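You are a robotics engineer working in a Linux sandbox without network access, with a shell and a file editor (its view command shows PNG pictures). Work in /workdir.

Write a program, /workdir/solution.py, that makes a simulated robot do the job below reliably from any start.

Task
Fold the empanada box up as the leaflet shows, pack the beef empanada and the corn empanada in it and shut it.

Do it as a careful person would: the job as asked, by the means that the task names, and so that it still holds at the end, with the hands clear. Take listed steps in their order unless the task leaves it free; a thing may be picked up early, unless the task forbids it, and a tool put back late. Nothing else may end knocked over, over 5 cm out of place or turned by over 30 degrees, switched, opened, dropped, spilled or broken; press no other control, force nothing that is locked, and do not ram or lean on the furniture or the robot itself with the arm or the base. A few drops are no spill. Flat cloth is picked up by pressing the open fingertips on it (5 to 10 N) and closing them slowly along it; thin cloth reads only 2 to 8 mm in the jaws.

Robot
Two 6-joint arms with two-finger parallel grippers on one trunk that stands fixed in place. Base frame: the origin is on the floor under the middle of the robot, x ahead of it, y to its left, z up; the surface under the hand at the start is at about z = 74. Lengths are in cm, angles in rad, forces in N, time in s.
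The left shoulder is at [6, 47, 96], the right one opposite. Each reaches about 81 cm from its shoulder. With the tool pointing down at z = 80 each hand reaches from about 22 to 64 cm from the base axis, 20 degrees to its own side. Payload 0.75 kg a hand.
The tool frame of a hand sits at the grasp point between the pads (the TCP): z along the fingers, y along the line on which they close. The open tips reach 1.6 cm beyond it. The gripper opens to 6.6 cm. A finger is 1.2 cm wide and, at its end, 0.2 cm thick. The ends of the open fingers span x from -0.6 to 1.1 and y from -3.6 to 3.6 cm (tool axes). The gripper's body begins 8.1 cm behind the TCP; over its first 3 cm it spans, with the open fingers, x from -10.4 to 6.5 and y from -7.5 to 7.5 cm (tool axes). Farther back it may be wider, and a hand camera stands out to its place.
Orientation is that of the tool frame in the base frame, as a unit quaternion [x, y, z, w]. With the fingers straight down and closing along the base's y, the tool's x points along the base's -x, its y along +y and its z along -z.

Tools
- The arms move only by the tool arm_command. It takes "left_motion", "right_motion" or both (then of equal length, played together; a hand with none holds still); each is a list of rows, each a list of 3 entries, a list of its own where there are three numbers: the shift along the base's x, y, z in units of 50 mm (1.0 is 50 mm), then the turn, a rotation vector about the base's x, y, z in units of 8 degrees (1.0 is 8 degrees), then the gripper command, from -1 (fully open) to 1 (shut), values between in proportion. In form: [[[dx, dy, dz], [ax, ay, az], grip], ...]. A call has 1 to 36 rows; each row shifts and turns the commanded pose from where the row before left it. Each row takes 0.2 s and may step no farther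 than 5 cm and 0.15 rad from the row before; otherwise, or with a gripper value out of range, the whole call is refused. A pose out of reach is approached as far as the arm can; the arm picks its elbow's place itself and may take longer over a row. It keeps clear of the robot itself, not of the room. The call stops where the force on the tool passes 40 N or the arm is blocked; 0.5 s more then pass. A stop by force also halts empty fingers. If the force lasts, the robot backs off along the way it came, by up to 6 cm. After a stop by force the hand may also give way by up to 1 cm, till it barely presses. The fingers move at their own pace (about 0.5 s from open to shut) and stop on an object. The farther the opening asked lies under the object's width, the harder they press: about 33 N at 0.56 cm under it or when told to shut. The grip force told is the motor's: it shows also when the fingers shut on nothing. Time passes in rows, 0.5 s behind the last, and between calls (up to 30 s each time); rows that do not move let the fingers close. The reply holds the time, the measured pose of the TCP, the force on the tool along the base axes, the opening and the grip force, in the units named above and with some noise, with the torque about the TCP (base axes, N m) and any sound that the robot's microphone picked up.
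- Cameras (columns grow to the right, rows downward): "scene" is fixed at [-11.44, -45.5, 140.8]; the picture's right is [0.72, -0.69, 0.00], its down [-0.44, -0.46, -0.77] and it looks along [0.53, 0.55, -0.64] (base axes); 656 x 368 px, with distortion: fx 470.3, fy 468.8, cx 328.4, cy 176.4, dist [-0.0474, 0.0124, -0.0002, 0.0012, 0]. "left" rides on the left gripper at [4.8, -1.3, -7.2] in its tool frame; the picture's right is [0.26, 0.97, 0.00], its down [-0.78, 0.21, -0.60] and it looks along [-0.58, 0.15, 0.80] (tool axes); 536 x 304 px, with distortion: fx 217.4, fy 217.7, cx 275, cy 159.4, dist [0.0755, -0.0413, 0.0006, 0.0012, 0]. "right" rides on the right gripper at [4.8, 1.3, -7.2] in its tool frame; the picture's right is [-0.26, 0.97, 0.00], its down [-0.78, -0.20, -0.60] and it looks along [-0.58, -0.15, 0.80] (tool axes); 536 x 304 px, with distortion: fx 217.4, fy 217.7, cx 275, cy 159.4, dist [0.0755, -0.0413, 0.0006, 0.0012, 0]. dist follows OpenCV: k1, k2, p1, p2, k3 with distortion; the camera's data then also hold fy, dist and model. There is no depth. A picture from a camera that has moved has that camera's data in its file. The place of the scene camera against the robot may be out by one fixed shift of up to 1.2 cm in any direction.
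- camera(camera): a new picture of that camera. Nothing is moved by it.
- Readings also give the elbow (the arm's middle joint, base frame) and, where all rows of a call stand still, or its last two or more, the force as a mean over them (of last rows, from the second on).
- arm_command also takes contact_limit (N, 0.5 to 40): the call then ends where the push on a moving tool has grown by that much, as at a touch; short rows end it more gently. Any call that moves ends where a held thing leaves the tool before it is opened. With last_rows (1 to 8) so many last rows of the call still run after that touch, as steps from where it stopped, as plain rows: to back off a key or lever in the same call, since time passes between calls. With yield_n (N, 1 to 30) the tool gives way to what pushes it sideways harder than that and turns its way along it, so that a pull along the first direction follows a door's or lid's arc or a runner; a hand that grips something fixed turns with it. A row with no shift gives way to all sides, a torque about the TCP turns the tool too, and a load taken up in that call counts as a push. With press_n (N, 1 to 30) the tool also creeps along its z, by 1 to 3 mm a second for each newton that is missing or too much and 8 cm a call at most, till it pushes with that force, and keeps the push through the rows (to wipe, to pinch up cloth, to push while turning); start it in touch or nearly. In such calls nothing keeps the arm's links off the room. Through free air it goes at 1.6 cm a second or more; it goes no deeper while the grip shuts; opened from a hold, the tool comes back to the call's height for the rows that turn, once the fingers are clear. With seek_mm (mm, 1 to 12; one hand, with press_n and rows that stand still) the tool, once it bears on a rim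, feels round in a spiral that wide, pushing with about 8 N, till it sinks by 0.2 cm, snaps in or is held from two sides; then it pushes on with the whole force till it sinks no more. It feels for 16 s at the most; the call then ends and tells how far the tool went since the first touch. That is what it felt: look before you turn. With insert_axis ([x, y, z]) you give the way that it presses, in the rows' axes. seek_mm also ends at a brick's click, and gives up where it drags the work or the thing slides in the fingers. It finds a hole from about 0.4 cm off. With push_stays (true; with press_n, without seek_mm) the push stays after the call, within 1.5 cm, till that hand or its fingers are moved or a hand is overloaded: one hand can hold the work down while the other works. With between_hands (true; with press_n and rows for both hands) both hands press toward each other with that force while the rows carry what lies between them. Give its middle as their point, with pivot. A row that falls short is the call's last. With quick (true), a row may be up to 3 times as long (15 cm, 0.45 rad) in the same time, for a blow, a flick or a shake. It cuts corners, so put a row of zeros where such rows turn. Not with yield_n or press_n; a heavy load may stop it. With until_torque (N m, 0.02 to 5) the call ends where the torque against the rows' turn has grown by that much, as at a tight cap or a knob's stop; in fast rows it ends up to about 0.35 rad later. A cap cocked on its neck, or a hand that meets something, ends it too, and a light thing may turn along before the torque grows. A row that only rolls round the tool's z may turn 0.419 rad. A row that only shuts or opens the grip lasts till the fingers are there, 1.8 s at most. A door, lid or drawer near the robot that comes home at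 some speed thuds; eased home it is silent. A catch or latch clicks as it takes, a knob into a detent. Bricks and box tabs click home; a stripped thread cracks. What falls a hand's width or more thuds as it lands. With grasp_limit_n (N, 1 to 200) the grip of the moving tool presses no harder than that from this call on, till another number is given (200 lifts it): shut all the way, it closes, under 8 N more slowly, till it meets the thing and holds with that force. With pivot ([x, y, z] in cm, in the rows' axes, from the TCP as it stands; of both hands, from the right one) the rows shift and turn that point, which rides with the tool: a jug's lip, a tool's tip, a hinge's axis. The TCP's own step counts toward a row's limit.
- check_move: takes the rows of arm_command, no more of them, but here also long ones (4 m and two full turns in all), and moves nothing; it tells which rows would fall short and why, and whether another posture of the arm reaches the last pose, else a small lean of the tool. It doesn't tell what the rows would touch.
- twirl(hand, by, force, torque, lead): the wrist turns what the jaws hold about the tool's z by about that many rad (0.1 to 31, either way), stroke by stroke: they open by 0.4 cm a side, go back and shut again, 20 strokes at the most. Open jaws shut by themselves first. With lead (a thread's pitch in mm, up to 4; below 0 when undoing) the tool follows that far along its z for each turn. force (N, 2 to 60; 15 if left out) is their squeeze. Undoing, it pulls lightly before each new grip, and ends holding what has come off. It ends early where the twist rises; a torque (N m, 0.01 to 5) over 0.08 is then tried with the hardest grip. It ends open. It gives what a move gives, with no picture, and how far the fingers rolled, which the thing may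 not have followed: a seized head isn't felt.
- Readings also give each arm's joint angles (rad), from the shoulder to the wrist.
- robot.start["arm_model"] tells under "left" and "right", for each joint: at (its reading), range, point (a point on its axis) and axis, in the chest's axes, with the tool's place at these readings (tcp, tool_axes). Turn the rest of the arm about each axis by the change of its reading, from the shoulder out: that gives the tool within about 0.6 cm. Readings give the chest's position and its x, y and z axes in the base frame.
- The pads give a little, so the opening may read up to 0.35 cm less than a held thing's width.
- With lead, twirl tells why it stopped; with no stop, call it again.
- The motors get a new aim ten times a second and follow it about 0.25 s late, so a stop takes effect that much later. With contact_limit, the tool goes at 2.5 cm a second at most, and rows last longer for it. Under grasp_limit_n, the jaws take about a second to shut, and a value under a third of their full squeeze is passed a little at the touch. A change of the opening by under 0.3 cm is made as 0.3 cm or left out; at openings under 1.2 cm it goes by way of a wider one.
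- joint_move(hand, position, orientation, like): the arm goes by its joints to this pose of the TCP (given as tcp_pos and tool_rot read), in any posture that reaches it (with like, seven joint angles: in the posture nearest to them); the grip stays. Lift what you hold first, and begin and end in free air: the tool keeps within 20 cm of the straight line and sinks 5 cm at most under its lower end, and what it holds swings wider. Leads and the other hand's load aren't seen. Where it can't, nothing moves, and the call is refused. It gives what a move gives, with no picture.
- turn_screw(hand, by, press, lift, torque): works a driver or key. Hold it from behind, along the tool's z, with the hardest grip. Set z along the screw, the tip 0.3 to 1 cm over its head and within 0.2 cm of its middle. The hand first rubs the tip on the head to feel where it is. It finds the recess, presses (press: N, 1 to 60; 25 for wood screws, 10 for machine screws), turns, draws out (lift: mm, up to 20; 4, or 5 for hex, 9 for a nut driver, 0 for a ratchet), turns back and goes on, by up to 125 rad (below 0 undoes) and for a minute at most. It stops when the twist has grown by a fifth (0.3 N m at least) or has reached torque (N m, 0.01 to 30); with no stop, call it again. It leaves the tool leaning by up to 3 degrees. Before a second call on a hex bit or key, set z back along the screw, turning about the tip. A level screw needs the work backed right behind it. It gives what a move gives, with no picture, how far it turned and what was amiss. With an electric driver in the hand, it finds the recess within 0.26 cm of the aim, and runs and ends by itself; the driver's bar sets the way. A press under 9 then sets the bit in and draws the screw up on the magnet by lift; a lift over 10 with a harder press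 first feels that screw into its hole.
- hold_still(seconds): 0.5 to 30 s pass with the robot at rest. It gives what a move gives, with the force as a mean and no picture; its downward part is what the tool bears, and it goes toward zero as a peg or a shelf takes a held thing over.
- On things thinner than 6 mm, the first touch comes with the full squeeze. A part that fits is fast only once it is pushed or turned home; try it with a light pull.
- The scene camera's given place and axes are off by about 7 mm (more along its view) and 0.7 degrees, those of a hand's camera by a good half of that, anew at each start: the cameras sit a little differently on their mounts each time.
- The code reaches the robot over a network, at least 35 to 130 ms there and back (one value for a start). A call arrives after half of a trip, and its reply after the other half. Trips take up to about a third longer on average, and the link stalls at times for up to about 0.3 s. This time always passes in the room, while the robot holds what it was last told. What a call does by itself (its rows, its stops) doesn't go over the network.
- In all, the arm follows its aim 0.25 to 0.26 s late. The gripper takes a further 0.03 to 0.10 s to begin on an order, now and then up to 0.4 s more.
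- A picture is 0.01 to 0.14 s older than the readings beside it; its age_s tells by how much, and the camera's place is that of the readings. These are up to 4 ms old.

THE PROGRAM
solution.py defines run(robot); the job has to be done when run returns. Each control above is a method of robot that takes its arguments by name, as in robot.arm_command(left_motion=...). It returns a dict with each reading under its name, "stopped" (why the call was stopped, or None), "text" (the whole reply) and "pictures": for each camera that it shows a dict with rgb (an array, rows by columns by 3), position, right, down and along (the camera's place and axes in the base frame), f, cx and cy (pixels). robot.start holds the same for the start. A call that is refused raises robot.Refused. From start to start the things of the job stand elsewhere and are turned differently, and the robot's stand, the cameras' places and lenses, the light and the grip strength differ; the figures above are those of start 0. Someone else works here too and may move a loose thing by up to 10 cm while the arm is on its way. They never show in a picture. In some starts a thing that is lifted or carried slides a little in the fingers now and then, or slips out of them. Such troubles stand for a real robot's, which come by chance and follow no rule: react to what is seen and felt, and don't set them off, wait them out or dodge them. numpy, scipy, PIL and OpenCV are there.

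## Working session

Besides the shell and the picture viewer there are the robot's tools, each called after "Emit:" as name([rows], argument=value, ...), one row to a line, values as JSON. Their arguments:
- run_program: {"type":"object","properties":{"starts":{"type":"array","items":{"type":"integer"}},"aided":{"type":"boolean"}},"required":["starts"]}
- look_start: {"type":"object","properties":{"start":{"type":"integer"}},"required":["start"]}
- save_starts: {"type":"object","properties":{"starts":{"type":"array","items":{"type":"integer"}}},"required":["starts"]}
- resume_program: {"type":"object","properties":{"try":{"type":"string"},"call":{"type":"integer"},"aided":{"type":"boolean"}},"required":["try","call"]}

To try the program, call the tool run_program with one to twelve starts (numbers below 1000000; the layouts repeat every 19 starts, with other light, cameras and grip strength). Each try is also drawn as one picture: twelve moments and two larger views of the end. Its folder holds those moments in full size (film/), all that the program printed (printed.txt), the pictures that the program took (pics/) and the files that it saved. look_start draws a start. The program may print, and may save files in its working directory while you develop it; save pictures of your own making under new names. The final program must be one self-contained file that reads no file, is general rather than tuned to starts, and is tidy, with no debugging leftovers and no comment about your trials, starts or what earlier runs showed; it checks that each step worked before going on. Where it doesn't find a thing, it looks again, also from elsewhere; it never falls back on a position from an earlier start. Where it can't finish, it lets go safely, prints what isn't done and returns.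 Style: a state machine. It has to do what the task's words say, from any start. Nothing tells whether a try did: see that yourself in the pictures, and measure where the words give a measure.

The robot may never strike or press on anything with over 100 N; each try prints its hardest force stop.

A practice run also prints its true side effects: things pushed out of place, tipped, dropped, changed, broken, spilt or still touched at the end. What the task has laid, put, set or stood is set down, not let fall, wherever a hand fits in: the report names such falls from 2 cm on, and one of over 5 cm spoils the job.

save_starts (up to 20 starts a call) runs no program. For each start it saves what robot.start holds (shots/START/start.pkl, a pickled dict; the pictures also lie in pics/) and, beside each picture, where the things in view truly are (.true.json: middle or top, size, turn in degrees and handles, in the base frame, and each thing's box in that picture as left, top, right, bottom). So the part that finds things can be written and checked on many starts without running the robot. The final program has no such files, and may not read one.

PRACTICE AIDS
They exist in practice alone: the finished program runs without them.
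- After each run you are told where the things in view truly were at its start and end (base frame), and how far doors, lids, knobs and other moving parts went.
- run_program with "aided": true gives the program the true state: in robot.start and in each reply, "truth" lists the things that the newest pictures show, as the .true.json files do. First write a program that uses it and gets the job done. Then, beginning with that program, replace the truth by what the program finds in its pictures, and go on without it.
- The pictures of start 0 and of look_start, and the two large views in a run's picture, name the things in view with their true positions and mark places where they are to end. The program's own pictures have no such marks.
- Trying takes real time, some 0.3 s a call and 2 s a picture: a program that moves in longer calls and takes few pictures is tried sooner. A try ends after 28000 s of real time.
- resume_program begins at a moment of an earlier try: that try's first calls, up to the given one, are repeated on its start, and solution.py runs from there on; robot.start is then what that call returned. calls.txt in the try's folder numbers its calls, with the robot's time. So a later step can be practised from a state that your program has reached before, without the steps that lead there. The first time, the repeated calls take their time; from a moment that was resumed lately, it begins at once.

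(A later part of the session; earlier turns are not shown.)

```bash
cd /workdir; cat src/a_geom.py src/c_motion.py
```

```text
import copy
import re

import cv2
import numpy as np
from scipy.sparse import coo_matrix
from scipy.sparse.csgraph import dijkstra
from scipy.spatial import cKDTree
from scipy.spatial.distance import cdist
from scipy.spatial.transform import Rotation

# ---------------------------------------------------------------- geometry (cm, rad, N)

TABLE = 74.0
rad, deg, norm = np.radians, np.degrees, np.linalg.norm


def vec(*values):
    return np.array(values[0] if len(values) == 1 else values, float)


EX, EY, UP = np.eye(3)
ZERO = np.zeros(3)


def turn(rotvec):
    return Rotation.from_rotvec(rotvec).as_matrix()


def rotvec(matrix):
    return Rotation.from_matrix(matrix).as_rotvec()


def turn_z(angle):
    return turn(np.multiply.outer(angle, UP))


def turn_y(angle):
    return turn(np.multiply.outer(angle, EY))


def wrap(angle):
    return (angle + np.pi) % (2 * np.pi) - np.pi


def unit(v):
    return v / (norm(v, axis=-1, keepdims=True) + 1e-12)


def apply(matrices, vectors):
    return np.einsum('...ij,...j->...i', matrices, vectors)


def tool_axes(along, closing):
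    """Tool orientation with the fingers along `along`, closing as near to `closing` as can be."""
    z = unit(vec(along))
    y = unit(closing - z * np.dot(closing, z))
    return np.column_stack([np.cross(y, z), y, z])


def leaning(toward, degrees):
    """Direction of fingers that point down and, by so many degrees, toward a level direction."""
    return np.sin(rad(degrees)) * unit(vec(toward)) - np.cos(rad(degrees)) * UP


# ---------------------------------------------------------------- the arms

SIGN = {'left': -1.0, 'right': 1.0}
UPPER_ARM, FOREARM, HAND_LENGTH, ELBOW_BEND = 30.586, 30.0, 19.98, 0.1962
JOINT_LOW = vec(-3.0, -1.75, 0.1, -2.9, 0.2, -2.98)
JOINT_HIGH = vec(3.0, 1.19, 3.0, 2.9, 2.15, 2.98)
JOINT_STIFFNESS = vec(50, 265, 227, 78, 37, 10.4)
OPEN = 6.6
TIP = vec(0.35, 0, 1.78)


def finger(side, gap=OPEN):
    """The end of one finger's inner face in the tool frame."""
    return TIP + side * gap / 2 * EY


def shoulder(hand):
    return vec(6.01, -47 * SIGN[hand], 96.0)


def linkage(hand, q):
    """Tool position and orientation, and a point and the direction of each joint's axis."""
    s, base = SIGN[hand], shoulder(hand)
    waist = turn_z(s * q[0])
    elbow = base + waist @ turn_y(q[1] + ELBOW_BEND)[:, 2] * UPPER_ARM
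    forearm = waist @ turn_y(q[1] + q[2])
    wrist = elbow + forearm[:, 2] * FOREARM
    rolled = forearm @ turn_z(s * q[3])
    tool = rolled @ turn_y(q[4]) @ turn_z(s * q[5])
    points = vec(base, base, elbow, wrist, wrist, wrist)
    axes = vec(s * UP, waist[:, 1], waist[:, 1], s * forearm[:, 2], rolled[:, 1], s * tool[:, 2])
    return wrist + tool[:, 2] * HAND_LENGTH, tool, points, axes


def inverse(hand, p, R):
    """Joint angles for tool poses (any number of them); NaN where the wrist is out of reach."""
    s = SIGN[hand]
    w = p - R[..., 2] * HAND_LENGTH - shoulder(hand)
    heading, level = np.arctan2(w[..., 1], w[..., 0]), np.hypot(w[..., 0], w[..., 1])
    span, slope = np.hypot(level, w[..., 2]), np.arctan2(level, w[..., 2])
    with np.errstate(invalid='ignore'):
        upper = slope - np.arccos((UPPER_ARM**2 + span**2 - FOREARM**2) / (2 * UPPER_ARM * span))
        fore = slope + np.arccos((FOREARM**2 + span**2 - UPPER_ARM**2) / (2 * FOREARM * span))
    c, n = np.cos(heading)[..., None], np.sin(heading)[..., None]
    outward, across = c * R[..., 0, :] + n * R[..., 1, :], c * R[..., 1, :] - n * R[..., 0, :]
    c, n = np.cos(fore)[..., None], np.sin(fore)[..., None]
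    normal, along = c * outward - n * R[..., 2, :], n * outward + c * R[..., 2, :]
    return np.stack([s * heading, upper - ELBOW_BEND, fore - upper + ELBOW_BEND,
                     s * np.arctan2(across[..., 2], normal[..., 2]),
                     np.arccos(np.clip(along[..., 2], -1, 1)),
                     s * np.arctan2(along[..., 1], -along[..., 0])], -1)


def joint_margin(q):
    return np.nan_to_num(np.minimum(q - JOINT_LOW, JOINT_HIGH - q), nan=-1).min(-1)


def gravity_torques(hand, q):
    _, tool, points, axes = linkage(hand, q)
    base, elbow, wrist = points[0], points[2], points[3]
    masses = ((0.79, base + 0.7 * (elbow - base), 2), (0.73, elbow + 0.6 * (wrist - elbow), 3),
              (0.85, wrist + 7.5 * tool[:, 2], 6))
    torques = np.zeros(6)
    for mass, centre, n in masses:
        torques[:n] += mass * 0.0981 * (np.cross(centre - points[:n], -UP) * axes[:n]).sum(1)
    return torques


# ---------------------------------------------------------------- the box
# Box frame: origin on the table under the floor's middle, y from the front wall to the lid.
# Panels that come in pairs end in '+' or '-', by the sign of their x.

HALF = 0.15


def both_halves(half):
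    return half + [(-x, y) for x, y in half[::-1]]


def blank_panels():
    """Each panel's parent, a point of its hinge, the way out from the hinge, and its flat outline."""
    panels = {
        'floor': (None, (0, 0), (0, 0), both_halves([(8.15, -7.65), (8.15, 7.65)])),
        'front': ('floor', (0, -7.65), (0, -1), both_halves([(8.15, -12.15), (8.15, -7.65)])),
        'top': ('front', (0, -12.15), (0, -1), both_halves([(7.8, -12.85), (7.8, -12.15)])),
        'inner': ('top', (0, -12.85), (0, -1), both_halves([(7.53, -17.17), (7.8, -12.85)])),
        'back': ('floor', (0, 7.65), (0, 1), both_halves([(8.15, 7.65), (8.15, 12.15)])),
        'lid': ('back', (0, 12.15), (0, 1), both_halves([(7.72, 12.15), (7.72, 26.45)])),
        'flap': ('lid', (0, 26.45), (0, 1), both_halves([(7.12, 26.45), (5.97, 30.03)]))}
    for s, end in ((1, '+'), (-1, '-')):
        pairs = {
            'side': ('floor', (8.15, 0), (1, 0), [(8.15, -7.32), (12.62, -7.32), (12.62, 7.32), (8.15, 7.32)]),
            'front ear': ('side' + end, (10.4, -7.32), (0, -1),
                          [(8.35, -7.32), (8.35, -13.14), (11.4, -13.14), (12.4, -11.3), (12.4, -7.32)]),
            'back ear': ('side' + end, (10.4, 7.32), (0, 1),
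                         [(8.35, 7.32), (12.45, 7.32), (12.45, 10.5), (11.4, 12.4), (8.35, 12.4)]),
            'wing': ('lid', (7.72, 20.5), (1, 0), [(7.72, 12.58), (9.45, 13.65), (10.55, 15.15),
                                                   (11.37, 16.75), (11.37, 24.25), (7.72, 25.75)])}
        for name, (parent, hinge, out, outline) in pairs.items():
            panels[name + end] = (parent, (s * hinge[0], hinge[1]), (s * out[0], out[1]),
                                  [(s * x, y) for x, y in outline[::s]])
    return panels


PANELS = blank_panels()
NAMES = list(PANELS)
INDEX = {name: i for i, name in enumerate(NAMES)}
COUNT = len(NAMES)
PARENT = [INDEX.get(PANELS[name][0], -1) for name in NAMES]
HINGE = vec([[*PANELS[name][1], HALF] for name in NAMES])
OUT = vec([[*PANELS[name][2], 0] for name in NAMES])
AXIS = np.cross(OUT, UP)
OUTLINE = [vec(PANELS[name][3]) for name in NAMES]
WIDTH = vec([((OUTLINE[i] - HINGE[i, :2]) @ OUT[i, :2]).max() for i in range(COUNT)])


def ancestors(i):
    return [i] + ancestors(PARENT[i]) if i > 0 else []


MOVED_BY = np.array([[j in ancestors(i) for j in range(COUNT)] for i in range(COUNT)])


def panel_frames(angles):
    """Each panel's turn and shift from its flat place, in the box frame."""
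    R, t = turn(AXIS * angles[:, None]), np.zeros((COUNT, 3))
    for i in range(1, COUNT):
        k = PARENT[i]
        R[i] = R[k] @ R[i]
        t[i] = R[k] @ HINGE[i] + t[k] - R[i] @ HINGE[i]
    return R, t


def beyond_outline(outline, xy):
    """How far points lie outside a convex, anticlockwise outline (negative inside)."""
    edges = np.roll(outline, -1, 0) - outline
    normals = unit(np.column_stack([edges[:, 1], -edges[:, 0]]))
    return (xy @ normals.T - (outline * normals).sum(1)).max(-1)


def first_panel(frames, eye, rays, skip=None):
    """The first panel that each ray meets (-1 for none), and how far along the ray."""
    nearest, panel = np.full(len(rays), np.inf), np.full(len(rays), -1)
    for i, (R, t) in enumerate(zip(*frames)):
        origin, d = (eye - t) @ R, rays @ R
        s = (HALF - origin[2]) / np.where(np.abs(d[:, 2]) < 1e-9, 1e-9, d[:, 2])
        hit = (s > 0) & (s < nearest) & (beyond_outline(OUTLINE[i], origin[:2] + s[:, None] * d[:, :2]) < 0)
        if skip is not None:
            hit &= skip != i
        nearest[hit], panel[hit] = s[hit], i
    return panel, nearest


def edge_samples(spacing=0.55):
    """Points along all panel edges: panel, hinge there (-1 on a cut edge), place, direction, way out."""
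    rows = []
    for i, outline in enumerate(OUTLINE):
        joined = [j for j in range(COUNT) if i == PARENT[j] or j == PARENT[i]]
        for a, b in zip(outline, np.roll(outline, -1, 0)):
            along, n = unit(b - a), max(1, int(norm(b - a) / spacing))
            out = vec(along[1], -along[0])
            for p in a + np.outer((np.arange(n) + 0.5) / n, b - a):
                hinges = [max(i, j) for j in joined if beyond_outline(OUTLINE[j], p + 0.05 * out) < 0]
                rows.append((i, hinges[0] if hinges else -1, *p, HALF, *along, 0, *out, 0))
    rows = vec(rows)
    return rows[:, 0].astype(int), rows[:, 1].astype(int), rows[:, 2:5], rows[:, 5:8], rows[:, 8:11]


EDGE_PANEL, EDGE_HINGE, EDGE_POINT, EDGE_ALONG, EDGE_OUT = edge_samples()


# ---------------------------------------------------------------- moving

class Trouble(Exception):
    """A step did not go as it should."""


class Path:
    """True tool poses, one per row, each with a jaw gap and the force that the tool is to exert."""

    def __init__(self, arm, origin=ZERO, axes=np.eye(3)):
        self.arm, self.origin, self.axes, self.keys = arm, origin, axes, []
        p, R = arm.aim()
        self.p, self.R = (p - origin) @ axes, axes.T @ R
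        self.gap, self.push, self.pivot = arm.gap, arm.push @ axes, arm.pivot

    def put(self, point, R, pivot=None, gap=None, push=None):
        """One row that puts `pivot` (tool frame), where the push acts, at `point`."""
        self.pivot = self.pivot if pivot is None else pivot
        self.gap = self.gap if gap is None else gap
        self.push = self.push if push is None else vec(push)
        self.p, self.R = point - R @ self.pivot, R
        self.keys.append((self.origin + self.axes @ self.p, self.axes @ R, self.gap,
                          self.axes @ self.push, self.pivot))
        return self

    def to(self, point=None, R=None, pivot=None, gap=None, push=None, step=2.5, twist=0.1, rows=1):
        """A straight line of the pivot, with an even turn and an even change of the push."""
        pivot = self.pivot if pivot is None else pivot
        start, axes, force = self.p + self.R @ pivot, self.R, self.push
        shift = ZERO if point is None else point - start
        rotation = ZERO if R is None else rotvec(R @ axes.T)
        more = ZERO if push is None else vec(push) - force
        rows = int(np.ceil(max(rows, norm(shift) / step, norm(rotation) / twist)))
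        for share in np.arange(1, rows + 1) / rows:
            self.put(start + share * shift, turn(share * rotation) @ axes, pivot, gap, force + share * more)
        return self

    def by(self, shift, **options):
        return self.to(self.p + self.R @ self.pivot + shift, **options)


class Arm:
    """Turns true poses into rows, making up for the joints' friction, sag and softness."""

    def __init__(self, hand, belief):
        self.hand, self.belief = hand, belief
        self.gap, self.push, self.pivot, self.mounted = OPEN, ZERO, TIP, False

    def read(self, reply):
        self.read_p = vec(reply[self.hand + '_tcp_pos'])
        self.read_R = Rotation.from_quat(reply[self.hand + '_tool_rot']).as_matrix()
        self.q = inverse(self.hand, self.read_p, self.read_R)
        listed = np.delete(vec(reply[self.hand + '_joint angles']), 2)
        if not np.abs(self.q - listed).max() < 0.02:
            self.q = listed
        self.opening = reply[self.hand + '_opening']

    def pose(self):
        return self.belief.tool(self.hand, self.q)

    def point(self, pivot=TIP):
        p, R = self.pose()
        return p + R @ pivot

    def holds_card(self):
        return 0.08 < self.opening < 0.5

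    def aim(self):
        return self.belief.tool(self.hand, self.aim_q)

    def lag(self, q):
        """How far the joints sag, and how far friction holds them back."""
        weight = gravity_torques(self.hand, q)
        return (-weight * vec(0, 0.0029, 0.0024, 0.013, 0.027, 0),
                vec(0.0045, 0.003 + 0.0013 * abs(weight[1]), 0.0075, 0.0025, 0.0018, 0.004))

    def settle(self, commanded=None):
        """Aim at where the arm now is; `commanded` is the pose that the robot holds, if that has changed."""
        self.commanded = self.commanded if commanded is None else commanded
        self.aim_q, self.push = self.q, ZERO
        sag, band = self.lag(self.q)
        lead = np.nan_to_num(inverse(self.hand, *self.commanded) - self.q) - sag
        self.friction = np.clip(lead / band, -1, 1)
        self.rest = lead - band * self.friction

    def row(self, p, R, gap, push, pivot):
        """Shift and turn of the commanded pose that bring the tool to this true pose with this push."""
        self.key = p, R, gap, push, pivot
        q = self.belief.joints(self.hand, p, R)
        moved = q - self.aim_q
        self.friction = np.clip(self.friction + moved / 0.001, -1, 1)
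        self.rest = self.rest * np.exp(-np.abs(moved) / 0.02)
        sag, band = self.lag(q)
        p, R, points, axes = linkage(self.hand, q)
        torques = np.cross(axes, p + R @ pivot - points) @ push / 100
        p, R = linkage(self.hand, q + sag + band * self.friction + self.rest + torques / JOINT_STIFFNESS)[:2]
        shift, rotation = p - self.commanded[0], rotvec(R @ self.commanded[1].T)
        self.commanded, self.aim_q, self.gap, self.push, self.pivot = (p, R), q, gap, push, pivot
        return shift, rotation, 1 - 2 * gap / OPEN


class Rig:
    """The robot's two arms and three cameras."""

    def __init__(self, robot):
        self.robot, self.belief, self.room = robot, Belief(), Room()
        self.arms = {hand: Arm(hand, self.belief) for hand in SIGN}
        self.left, self.right = self.arms['left'], self.arms['right']
        self.read(robot.start)
        for arm in self.arms.values():
            arm.settle((arm.read_p, arm.read_R))

    def read(self, reply):
        self.reply = reply
        for arm in self.arms.values():
            arm.read(reply)

    def view(self, camera, picture=None):
        view = View(picture or self.robot.camera(camera=camera)['pictures'][camera])
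        view.camera = camera
        if camera in self.arms:
            arm = self.arms[camera]
            view.joints, view.mount = arm.q, (arm.read_R.T @ view.R, (view.t - arm.read_p) @ arm.read_R)
        self.hide_hands(view)
        return view

    def hide_hands(self, view):
        """Blank out the parts of a view that show the robot's hands."""
        R, t = self.belief.camera(view)
        mask = np.zeros(view.light.shape, np.uint8)
        for arm in self.arms.values():
            p, axes = arm.pose()
            if arm.hand == view.camera:
                for side in (1, -1):
                    corners = (FINGER_HULL + arm.opening / 2 * EY) * [1, side, 1]
                    pixels = view.project(p + corners @ axes.T, R, t)[0]
                    cv2.fillConvexPoly(mask, cv2.convexHull(pixels.round().astype(np.int32)), 1)
            else:
                pixels, depth = view.project(hand_balls(p, axes, arm.opening), R, t)
                for pixel, distance, radius in zip(pixels, depth, RADII):
                    if distance > 2 * radius:
                        cv2.circle(mask, pixel.round().astype(int).tolist(), int(view.focal[0] * radius / distance), 1, -1)
        view.blank_out(mask)

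    def path(self, arm):
        """A new path for this arm, in the box frame."""
        return Path(arm, *on_table(self.belief.pose))

    def on_box(self, point):
        origin, axes = on_table(self.belief.pose)
        return (point - origin) @ axes

    def play(self, *paths, holding=False, **options):
        """Play paths together; raises Trouble where one is out of reach or is cut short.

        Card that leaves the fingers ends the paths only if a hand was meant to be `holding` it.
        """
        length = max(len(path.keys) for path in paths)
        keys = {path.arm: path.keys + path.keys[-1:] * (length - len(path.keys)) for path in paths}
        for arm, own in keys.items():
            q = self.belief.joints(arm.hand, *(vec([key[k] for key in own]) for k in (0, 1)), sag=False)
            if joint_margin(q).min() < -0.03:
                raise Trouble(f'out of the {arm.hand} arm\'s reach')
        for _ in range(6):
            pressing = {arm: arm.key for arm in self.arms.values() if arm not in keys and arm.push.any()}
            done = self.send(keys, options)
            if done is None:
                return
            for arm in self.arms.values() if self.reply['stopped'] else keys:
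                arm.settle(linkage(arm.hand, arm.q + arm.lag(arm.q)[0])[:2])
            if holding or 'left the tool' not in (self.reply['stopped'] or ''):
                break
            keys, length = {arm: own[done:] for arm, own in keys.items()}, length - done
            keys.update({arm: [key] * length for arm, key in pressing.items()})
        raise Trouble(self.reply['stopped'] or 'a move fell short')

    def send(self, keys, options):
        """Command the arms through these keys; None if all went well, else how many were done."""
        rows, numbers = {arm.hand + '_motion': [] for arm in keys}, []
        for number, moment in enumerate(zip(*keys.values())):
            steps = [arm.row(*key) for arm, key in zip(keys, moment)]
            parts = 1 + int(max(max(norm(shift) / 4.8, norm(rotation) / 0.143) for shift, rotation, _ in steps))
            numbers += [number] * parts
            for motion, (shift, rotation, grip) in zip(rows.values(), steps):
                motion += [[(shift / 5 / parts).tolist(), (deg(rotation) / 8 / parts).tolist(), float(grip)]] * parts
        for first in range(0, len(numbers), 36):
            self.read(self.robot.arm_command(**{k: v[first:first + 36] for k, v in rows.items()}, **options))
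            if self.reply['stopped'] or 'out of reach' in self.reply['text']:
                row = re.search(r'row (\d+)', self.reply['stopped'] or '')
                return numbers[min(first + (int(row[1]) - 1 if row else 35), len(numbers) - 1)]
        return None

    def wait(self, seconds):
        self.read(self.robot.hold_still(seconds=seconds))

    def jump(self, arm, q):
        """A move by the joints through free air, which also fixes the commanded pose."""
        p, R = linkage(arm.hand, q)[:2]
        self.read(self.robot.joint_move(hand=arm.hand, position=p.tolist(), like=np.insert(q, 2, 0).tolist(),
                                        orientation=Rotation.from_matrix(R).as_quat().tolist()))
        arm.settle((p, R))

    def leeway(self, arm, joints, gap):
        """The least gap between a hand at these joint angles and the table, the box, the room or the other arm."""
        other = self.arms[OTHER[arm.hand]]
        balls = vec([hand_balls(*self.belief.tool(arm.hand, q), gap) for q in joints])
        gaps = np.minimum(self.room.clearance(balls), balls[..., 2] - TABLE)
        if self.belief.has_box:
            gaps = np.minimum(gaps, cKDTree(standing_points(self.belief.angles)).query(self.on_box(balls))[0])
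        balls = np.concatenate([balls, [forearm_balls(arm.hand, q) for q in joints]], 1)
        others = np.concatenate([hand_balls(*other.pose(), other.gap), forearm_balls(other.hand, other.q)])
        radii = np.concatenate([RADII, [3.3] * 4])
        return min((gaps - RADII).min(), apart(balls, radii, others[None], radii).min())

    def travel(self, arm, p, R, gap=OPEN, pivot=TIP):
        """Through free air to a tool pose in the base frame, by the lowest way that keeps clear."""
        (p0, R0), best = arm.aim(), None
        for rise, drop in ((0, 0), (3, 3), (0, 8), (8, 0), (8, 8), (14, 14), (20, 20)):
            level = max(p0[2] + rise, p[2] + drop)
            stops = vec([arm.aim_q, self.belief.joints(arm.hand, vec(*p0[:2], level if rise else p0[2]), R0),
                         self.belief.joints(arm.hand, vec(*p[:2], level if drop else p[2]), R),
                         self.belief.joints(arm.hand, p, R)])
            if joint_margin(stops[1:]).min() < -0.03:
                continue
            joints = np.concatenate([np.linspace(a, b, 2 + int(np.abs((b - a) * [18, 18, 14, 9, 9, 8]).max()))[1:]
                                     for a, b in zip(stops, stops[1:]) if np.abs(b - a).max() > 0.02]
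                                    + [stops[-1:]])
            leeway = min(self.leeway(arm, joints, max(gap, arm.gap)), 2.5)
            if best is None or leeway > best[0] + 0.3:
                best = leeway, joints
            if leeway >= 2.2:
                break
        if best is None or best[0] < 0:
            raise Trouble(f'no free way for the {arm.hand} hand')
        path = Path(arm)
        for q in best[1]:
            there, axes = self.belief.tool(arm.hand, q)
            path.put(there + axes @ pivot, axes, pivot, gap, ZERO)
        self.play(path)
        if np.abs((arm.q - arm.aim_q) * [1.5, 1.5, 1.2, 1, 1, 1]).max() > 0.022:
            self.jump(arm, arm.aim_q)
            self.play(Path(arm).to(p + R @ pivot, R, rows=2))

    def approach(self, arm, point, R, pivot, gap):
        """Travel till `pivot` is at a point of the box frame."""
        origin, axes = on_table(self.belief.pose)
        self.travel(arm, origin + axes @ (point - R @ pivot), axes @ R, gap, pivot)
```

```bash
cd /workdir; cat devtools.py src/d_room.py src/e_plan.py; cat ll
```

```text
"development only: logging, snapshots, truth"
import sys,os,glob,pickle,types,time,re
def load(parts=None):
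    m=types.ModuleType('sol'); sys.modules['sol']=m
    for f in sorted(glob.glob('/workdir/src/[a-y]_*.py')): exec(compile(open(f).read(),f,'exec'),m.__dict__)
    return m
S=load(); globals().update({k:v for k,v in S.__dict__.items() if not k.startswith('__')})
TN={'front':'front wall','top':'wall top','inner':'inner wall','back':'back wall','lid':'lid','flap':'lid flap','side+':'right side','side-':'left side','front ear+':'right front ear','front ear-':'left front ear','back ear+':'right back ear','back ear-':'left back ear','wing+':'right lid wing','wing-':'left lid wing'}
SH={'front':'F','top':'T','inner':'I','back':'B','lid':'L','flap':'Fl','side+':'S+','side-':'S-','front ear+':'Ef+','front ear-':'Ef-','back ear+':'Eb+','back ear-':'Eb-','wing+':'W+','wing-':'W-'}
r1=lambda x,n=1:np.round(np.asarray(x,float),n).tolist()
class Spy:
    "wraps the robot: counts calls, keeps the newest truth, logs"
    def __init__(s,robot,n=0): s._r=robot; s.n=n; s.start=robot.start; s.Refused=robot.Refused; s.T={}; s.last={}; s.t=0; s.f=open('log.txt','w'); s.note(robot.start); s.tag=''; s.t=0
    def note(s,r):
        s.fresh={t['name']:t for t in r.get('truth',[]) or []}; s.T.update(s.fresh); s.t=r.get('time_s',s.t)
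    def log(s,*a): print(*a,file=s.f,flush=True)
    def ang(s,n): return s.T.get('empanada box '+TN[n],{}).get('now',0)
    def pose(s): b=s.T['empanada box']; return b['centre'][0],b['centre'][1],rad(b['yaw'])
    def state(s,names=None):
        b=s.fresh.get('empanada box'); o=f"{b['centre'][0]},{b['centre'][1]},{b['yaw']:.0f}"+(f" z{b['centre'][2]-74.15:.1f}" if b['centre'][2]>74.25 else '')+(f" t{b['tilt']}" if b['tilt'] else '') if b else 'box?'
        last=s.last; now={n:(lambda a:round(a,1) if abs(a)<6 and abs(a)>0.45 else round(a))(s.fresh['empanada box '+t]['now']) for n,t in TN.items() if 'empanada box '+t in s.fresh}
        s.last={**last,**now}; return o+' '+' '.join(f'{SH[n]}={a}' for n,a in now.items() if a!=last.get(n,0))
    def __getattr__(s,k):
        def call(**kw):
            r=getattr(s._r,k)(**kw); s.n+=1; s.note(r); return r
        return call
def sheet(ims,cols,path='/workdir/v/a.png'):
    h,w=ims[0].shape[:2]; ims=[cv2.resize(i,(w,h)) for i in ims]
    while len(ims)%cols: ims.append(np.zeros_like(ims[0]))
    cv2.imwrite(path,np.vstack([np.hstack(ims[i:i+cols]) for i in range(0,len(ims),cols)]))
def draw(view,m,sc=1):
    im=cv2.resize(view.rgb[...,::-1].astype(np.uint8),None,fx=sc,fy=sc,interpolation=cv2.INTER_CUBIC)
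    if m is not None:
        for uv,k,ok,h in zip(m.pixels,m.kind,m.matched,m.hidden):
            if ok or not h: cv2.circle(im,tuple(np.round((uv+0.5)*sc-0.5).astype(int).tolist()),1,[(0,255,0),(255,255,0),(255,0,255)][k] if ok else (0,0,255),-1)
    return im
class DevRig(Rig):
    def __init__(s,robot,resume=None):
        s.spy=Spy(robot,resume[1] if resume else 0); super().__init__(s.spy); s.snaps={}; s.log=s.spy.log; s.rec=[]; s.aid=False; hook(s)
        if resume:
            s.snaps={k:v for k,v in pickle.load(open(glob.glob(f'/workdir/runs/{resume[0]}_*')[0]+'/snaps.pkl','rb')).items() if k<=resume[1]}
            s.belief,s.arms,s.spy.T,s.mem,s.room=pickle.loads(s.snaps[max(s.snaps)]); s.left,s.right=s.arms['left'],s.arms['right']; s.read(robot.start)
            for a in s.arms.values():
                if not hasattr(a,'key'): a.key=(*a.aim(),a.gap,a.push,a.pivot)
        else: s.mem={}
    def snap(s): s.snaps[s.spy.n]=pickle.dumps((s.belief,s.arms,s.spy.T,s.mem,s.room)); pickle.dump(s.snaps,open('snaps.pkl','wb'))
    def play(s,*paths,tag='',**kw):
        err=None
        try: super().play(*paths,**kw)
        except Trouble as e: err=e
        o=f'{s.spy.n} {tag or sys._getframe(1).f_code.co_name}'
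        if o.endswith('travel') and not err: s.snap(); return
        for p in paths:
            a=p.arm; P,R=a.pose(); P2,R2=a.aim(); e=(P+R@a.pivot-P2-R2@a.pivot)@p.axes
            o+=f" |{a.hand[0]} e{r1(e,2)} {deg(norm(rotvec(R@R2.T))):.1f} F{r1(vec(s.reply[a.hand+'_ft_force'])@p.axes,0)}".replace('.0,',',').replace('.0]',']').replace(', ',',')+(f" o{a.opening}/{s.reply[a.hand+'_finger_force']:.0f}" if a.opening<6.5 and a.opening>0.03 else '')
        ex=[l for l in s.reply['text'].split('\n') if l and not l.startswith(('time_s','left_','right_','chest','left joints','right joints','stops so far'))]
        s.log(o,'|',s.spy.state(),*ex,*([f'TROUBLE {err}'] if err else [])); s.snap()
        if err: raise err
    def send(s,keys,options):
        d=super().send(keys,options)
        if d is not None: s.log(s.spy.n,'STOP at key',d,s.reply['stopped'],s.spy.state())
        return d
    def wait(s,t): super().wait(t); s.log(s.spy.n,'wait',s.spy.state()); s.snap()
    def jump(s,arm,q): s.log(s.spy.n,'JUMP',arm.hand,r1(arm.q-q,3)); super().jump(arm,q); s.snap()
    def view(s,camera,picture=None):
        if picture is None:
            picture=s.robot.camera(camera=camera)['pictures'][camera]
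        v=super().view(camera,picture); v.n=s.spy.n
        pickle.dump(dict(pic=picture,camera=camera,joints=getattr(v,'joints',None),mount=getattr(v,'mount',None),belief=s.belief,truth=s.spy.fresh,T=s.spy.T),open(f'v{v.n:03d}_{camera}.pkl','wb'))
        cv2.imwrite(f'p{v.n:03d}_{camera}.png',picture['rgb'][:,:,::-1]); s.snap()
        if s.aid: s.aided_angles()
        return v
    def aided_angles(s,dev=3):
        for n in TN: s.belief.expect_angle(n,s.spy.ang(n),dev if abs(s.spy.ang(n))>1.5 else 0.5)
    def peek(s,camera,absorb=True,aided=True):
        v=s.view(camera); b=s.belief
        if aided: s.aided_angles()
        R,t,J,C=b.prediction(v); f=fit_box(v,R,t,b.angles,C)
        if f is None: s.log(v.n,'no fit'); return
        m=f[2]; cv2.imwrite(f'p{v.n:03d}_{camera}.png',draw(v,m)); q=m.matched.sum()/max(1,(~m.hidden).sum())
        if absorb and q>0.5: b.absorb(J,C,f[0],f[1])
        s.log(v.n,'look',camera,f'{m.matched.sum()}/{(~m.hidden).sum()} d',r1(f[0][:3],2),r1(deg(f[0][3:6])),'sd',r1(np.sqrt(np.diag(f[1]))[:3],2),'box',r1(b.mean[b.BOX[:2]]),f'{deg(b.mean[b.BOX[5]]):.1f}','|',s.spy.state(),'|',' '.join(f'{SH[n]}~{b.angle(n):.0f}' for n in TN if abs(b.angle(n)-s.spy.ang(n))>3)); s.snap(); return f

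_match=S.match_box
def hook(g):
    def match(belief,view,guess=None):
        p0=belief.pose; ok=_match(belief,view,guess); m=getattr(view,'marks',None); d=belief.pose-p0
        if m is not None: cv2.imwrite(f'p{view.n:03d}_{view.camera}.png',draw(view,m))
        t=g.spy.T.get('empanada box'); e=f" err{r1(belief.pose[:2]-t['centre'][:2])},{deg(wrap(belief.pose[2]-rad(t['yaw']))):.0f}" if t else ''
        g.log(view.n,'look',view.camera[0],'ok' if ok else 'BAD',f'{m.matched.sum()}/{(~m.hidden).sum()}' if m is not None else '',f'd{r1(d[:2],2)},{deg(d[2]):.1f}'+e,'|',g.spy.state(),'|',' '.join(f'{SH[n]}~{belief.angle(n):.0f}' for n in TN if abs(belief.angle(n)-g.spy.ang(n))>4 and g.spy.T)); g.snap(); return ok
    S.match_box=match


# ---------------------------------------------------------------- keeping clear

PLATE_FRONT, PLATE_TOP = 18.0, 83.5
BOARD_HALF, BOARD_LOADED = vec(7.5, 10.5), 3.5
LEAFLET_HALF, LEAFLET_DEEP, LEAFLET_HIGH = 21.0, 19.3, 26.5
FINGER_BALLS = vec([0.4, 0.2, 0.7, 0.8], [0.4, 0.6, -1.3, 1.4], [0.3, 1.3, -3.8, 2.2], [0.1, 2.0, -6.3, 2.6])
BODY_BALLS = vec([0, 5.2, -10, 2.6], [0, -5.2, -10, 2.6], [0, 0, -10, 3.0], [-4.5, 0, -13, 2.6], [-8, 0, -12, 3.2],
                 [4.2, 0, -9, 2.4], [0, 0, -14.5, 3.8], [0, 0, -19.5, 3.6])
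FINGER_HULL = vec([-0.08, 0, 1.67], [0.91, 0, 1.67], [0.91, 0.2, 1.67], [-1.8, 0, -5.6], [2.35, 1.7, -3.2], [-1.8, 5, -5.6],
                  [1.6, 5, -4.4])
RADII = np.concatenate([FINGER_BALLS[:, 3].repeat(2), BODY_BALLS[:, 3]])
BODY = slice(2 * len(FINGER_BALLS), None)


def hand_balls(p, R, gap):
    """Centres of balls (RADII) that cover a hand, from the fingertips to the wrist."""
    sides = np.tile([1, -1], len(FINGER_BALLS))
    local = np.concatenate([FINGER_BALLS[:, :3].repeat(2, 0), BODY_BALLS[:, :3]])
    local[:len(sides), 1] *= sides
    spread = np.concatenate([sides, np.zeros(len(BODY_BALLS))])[:, None] * EY / 2
    local = local + spread * np.asarray(gap)[..., None, None]
    return p[..., None, :] + local @ np.swapaxes(R, -1, -2)


def forearm_balls(hand, q):
    elbow, wrist = linkage(hand, q)[2][2:4]
    return wrist + np.outer([0.2, 0.4, 0.6, 0.8], elbow - wrist)


def apart(a, radii_a, b, radii_b):
    """The gap between each set of balls in `a` and each set in `b`."""
    gaps = [(cdist(a.reshape(-1, 3), balls) - radii_b).min(1).reshape(len(a), -1) - radii_a for balls in b]
    return np.min(gaps, 2).T


def beyond_rectangle(points, pose, half):
    """Level distance of points from a rectangle at pose (x, y, yaw); negative inside."""
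    local = np.abs((points[..., :2] - pose[:2]) @ turn_z(pose[2])[:2, :2]) - half
    return norm(np.maximum(local, 0), axis=-1) + np.minimum(local.max(-1), 0)


def card_points(angles):
    """Points on the edges and across the faces of all panels, in the box frame, and their panels."""
    R, t = panel_frames(angles)
    middles = vec([[*outline.mean(0), HALF] for outline in OUTLINE])
    rim, panel = EDGE_POINT[::2], EDGE_PANEL[::2]
    points = np.concatenate([rim, (rim + middles[panel])[::2] / 2, middles])
    panel = np.concatenate([panel, panel[::2], np.arange(COUNT)])
    return apply(R[panel], points) + t[panel], panel


def standing_points(*states):
    """Points of the panels that stand up from the table in any of these states."""
    points = np.concatenate([card_points(angles)[0] for angles in states])
    return np.concatenate([points[points[:, 2] > 0.9], [[0, 0, -99]]])


class Room:
    """The table top (a convex outline), the serving board and the leaflet's foot (x, y, yaw each)."""

    def __init__(self):
        self.table = self.board = self.leaflet = None

    def clearance(self, points):
        """Distance of points from the robot's plate, the loaded board and the leaning leaflet."""
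        x, height = points[..., 0], points[..., 2] - TABLE
        gap = np.hypot(np.maximum(x - PLATE_FRONT, 0), np.maximum(points[..., 2] - PLATE_TOP, 0))
        if self.board is not None:
            gap = np.minimum(gap, np.hypot(np.maximum(beyond_rectangle(points, self.board, BOARD_HALF), 0),
                                           np.maximum(height - BOARD_LOADED, 0)))
        if self.leaflet is not None:
            local = (points[..., :2] - self.leaflet[:2]) @ turn_z(self.leaflet[2])[:2, :2]
            slope = unit(vec(LEAFLET_DEEP, LEAFLET_HIGH))
            face = np.maximum(height * slope[0] - local[..., 0] * slope[1], height - LEAFLET_HIGH)
            gap = np.minimum(gap, np.hypot(np.maximum(face, 0), np.maximum(np.abs(local[..., 1]) - LEAFLET_HALF, 0)))
        return gap

    def flat_clearance(self, points):
        """Level distance of points on the table from the board and the leaflet."""
        gap = np.full(points.shape[:-1], 99.0)
        if self.board is not None:
            gap = beyond_rectangle(points, self.board, BOARD_HALF)
        if self.leaflet is not None:
            middle = self.leaflet + turn_z(self.leaflet[2]) @ EX * LEAFLET_DEEP / 2
            gap = np.minimum(gap, beyond_rectangle(points, middle, vec(LEAFLET_DEEP / 2, LEAFLET_HALF)))
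        return gap

    def inside_table(self, points):
        return -beyond_outline(self.table, points[..., :2])


# ---------------------------------------------------------------- choosing where the hands go
# Scores are 0 at the limit of what can be done and 1 where it is comfortable.

OTHER = {'left': 'right', 'right': 'left'}
HOLD_FORCE = 23.0


def on_table(pose):
    """Origin and axes of a box at pose (x, y, yaw)."""
    return vec(pose[0], pose[1], TABLE), turn_z(pose[2])


class Poses:
    """Tool poses in the box frame; the last axis runs over the moments of one stroke."""

    def __init__(self, strokes):
        self.p, self.R, self.gap = (vec([[key[k] for key in keys] for keys in strokes]) for k in range(3))
        self.balls = hand_balls(self.p, self.R, self.gap)
        self.above_table = (self.balls[..., 2] - RADII)[..., BODY].min((1, 2))

    def comfort(self, rig, hand, pose, spare=0.0, among=slice(None)):
        """How well an arm reaches each stroke and keeps clear of the room, with the box at `pose`."""
        origin, axes = on_table(pose)
        q = rig.belief.joints(hand, origin + self.p[among] @ axes.T, axes @ self.R[among], sag=False)
        score = np.minimum((joint_margin(q).min(-1) - 0.02 - spare) / 0.12, self.above_table[among] / 1.5)
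        near = score > 0
        gaps = rig.room.clearance(origin + self.balls[among][near] @ axes.T) - RADII
        score[near] = np.minimum(score[near], (gaps.min((1, 2)) - 0.5) / 2.5)
        return score


class Hold:
    """Fingertips pressed on a spot of the box."""

    def __init__(self, spot, R, lean, gap):
        self.spot, self.R, self.lean, self.gap = spot, R, lean, gap
        self.pivot = TIP - 0.5 * EX * np.sign(np.round(R[2, 0], 2))
        self.key = spot - R @ self.pivot, R, gap


def clear_of(holds, standing):
    balls = Poses([[hold.key] for hold in holds]).balls[:, 0]
    free = (cKDTree(standing).query(balls)[0] - RADII).min(1) > 0.7
    return [hold for hold, ok in zip(holds, free) if ok]


def holds_on(panels, standing):
    """Ways to press both open fingertips on these flat panels, clear of the standing ones."""
    outlines = [OUTLINE[INDEX[name]] for name in panels]
    spots = vec([(x, y, 2 * HALF) for x in np.arange(-9.9, 10, 3.3) for y in np.arange(-15.3, 26, 2.9)])
    holds = []
    for heading in rad(np.arange(0, 360, 30)):
        toward = turn_z(heading) @ EX
        across = np.cross(toward, UP)
        rim = spots[:, None, :2] + vec([a * 4.2 * across + b * 0.9 * toward for a in (1, -1) for b in (1, -1)])[:, :2]
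        inside = (np.min([beyond_outline(outline, rim) for outline in outlines], 0) < 0).all(1)
        for lean in (-18, 5, 20, 31, 40):
            R = tool_axes(leaning(toward, lean), -across)
            holds += [Hold(spot, R, lean, OPEN) for spot in spots[inside]]
    return clear_of(holds, standing)


def holds_from_behind(standing):
    """Ways to press the shut fingertips on the floor, reaching in between the back ears."""
    return clear_of([Hold(vec(x, y, 2 * HALF), tool_axes(leaning(turn_z(rad(skew)) @ -EY, lean), closing), lean, 0)
                     for x in (-2, 0, 2) for y in (2, 3.5, 5) for skew in range(-45, 46, 15) for lean in (20, 31, 40)
                     for closing in (np.cross(turn_z(rad(skew)) @ EY, UP), -np.cross(turn_z(rad(skew)) @ EY, UP), UP, -UP)],
                    standing)


class Job:
    """A step done by one hand while the other presses the box on the table.

    A subclass gives `ways` to do it, their `keys` (tool poses) and `load` (the twist on the holding hand).
    """

    def prepare(self, holds):
        self.holds = holds
        self.work = Poses([self.keys(way) for way in self.ways])
        self.hold = Poses([[hold.key] for hold in holds])
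        gaps = apart(self.hold.balls[:, 0], RADII, self.work.balls.reshape(len(self.ways), -1, 3),
                     np.tile(RADII, self.work.p.shape[1])).T
        spots = vec([hold.spot for hold in holds])
        twist = vec([self.load(way, spots) for way in self.ways])
        self.together = np.minimum((gaps - 1.0) / 3.0, (125 - twist) / 70)
        self.liking = (vec([self.like(way) for way in self.ways])[:, None] - twist / 500
                       - vec([abs(hold.lean) for hold in holds]) / 400)

    def like(self, way):
        return 0.0

    def stance(self, rig, pose, least=0.0):
        """The best (score, working hand, way, hold) with the box at `pose`; None if all score under `least`."""
        best = None
        for hand in SIGN:
            work = self.work.comfort(rig, hand, pose)
            ways = np.flatnonzero(work > least)
            holds = np.flatnonzero((self.together[ways] > least).any(0))
            if len(holds) == 0:
                continue
            hold = self.hold.comfort(rig, OTHER[hand], pose, 0.06, holds)
            score = np.minimum(np.minimum(work[ways, None], hold), self.together[np.ix_(ways, holds)])
            liked = np.where(score > least, np.minimum(score, 1) + self.liking[np.ix_(ways, holds)], -np.inf)
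            i, j = np.unravel_index(liked.argmax(), liked.shape)
            if score[i, j] > least and (best is None or liked[i, j] > best[0]):
                best = (liked[i, j], min(score[i, j], 1), hand, self.ways[ways[i]], self.holds[holds[j]])
        return best and best[1:]
#!/bin/bash
d=$(ls -d /workdir/runs/${2:-}* | tail -1); echo $d; tail -n ${1:-200} $d/log.txt | cut -c1-230; tail -5 $d/printed.txt
```

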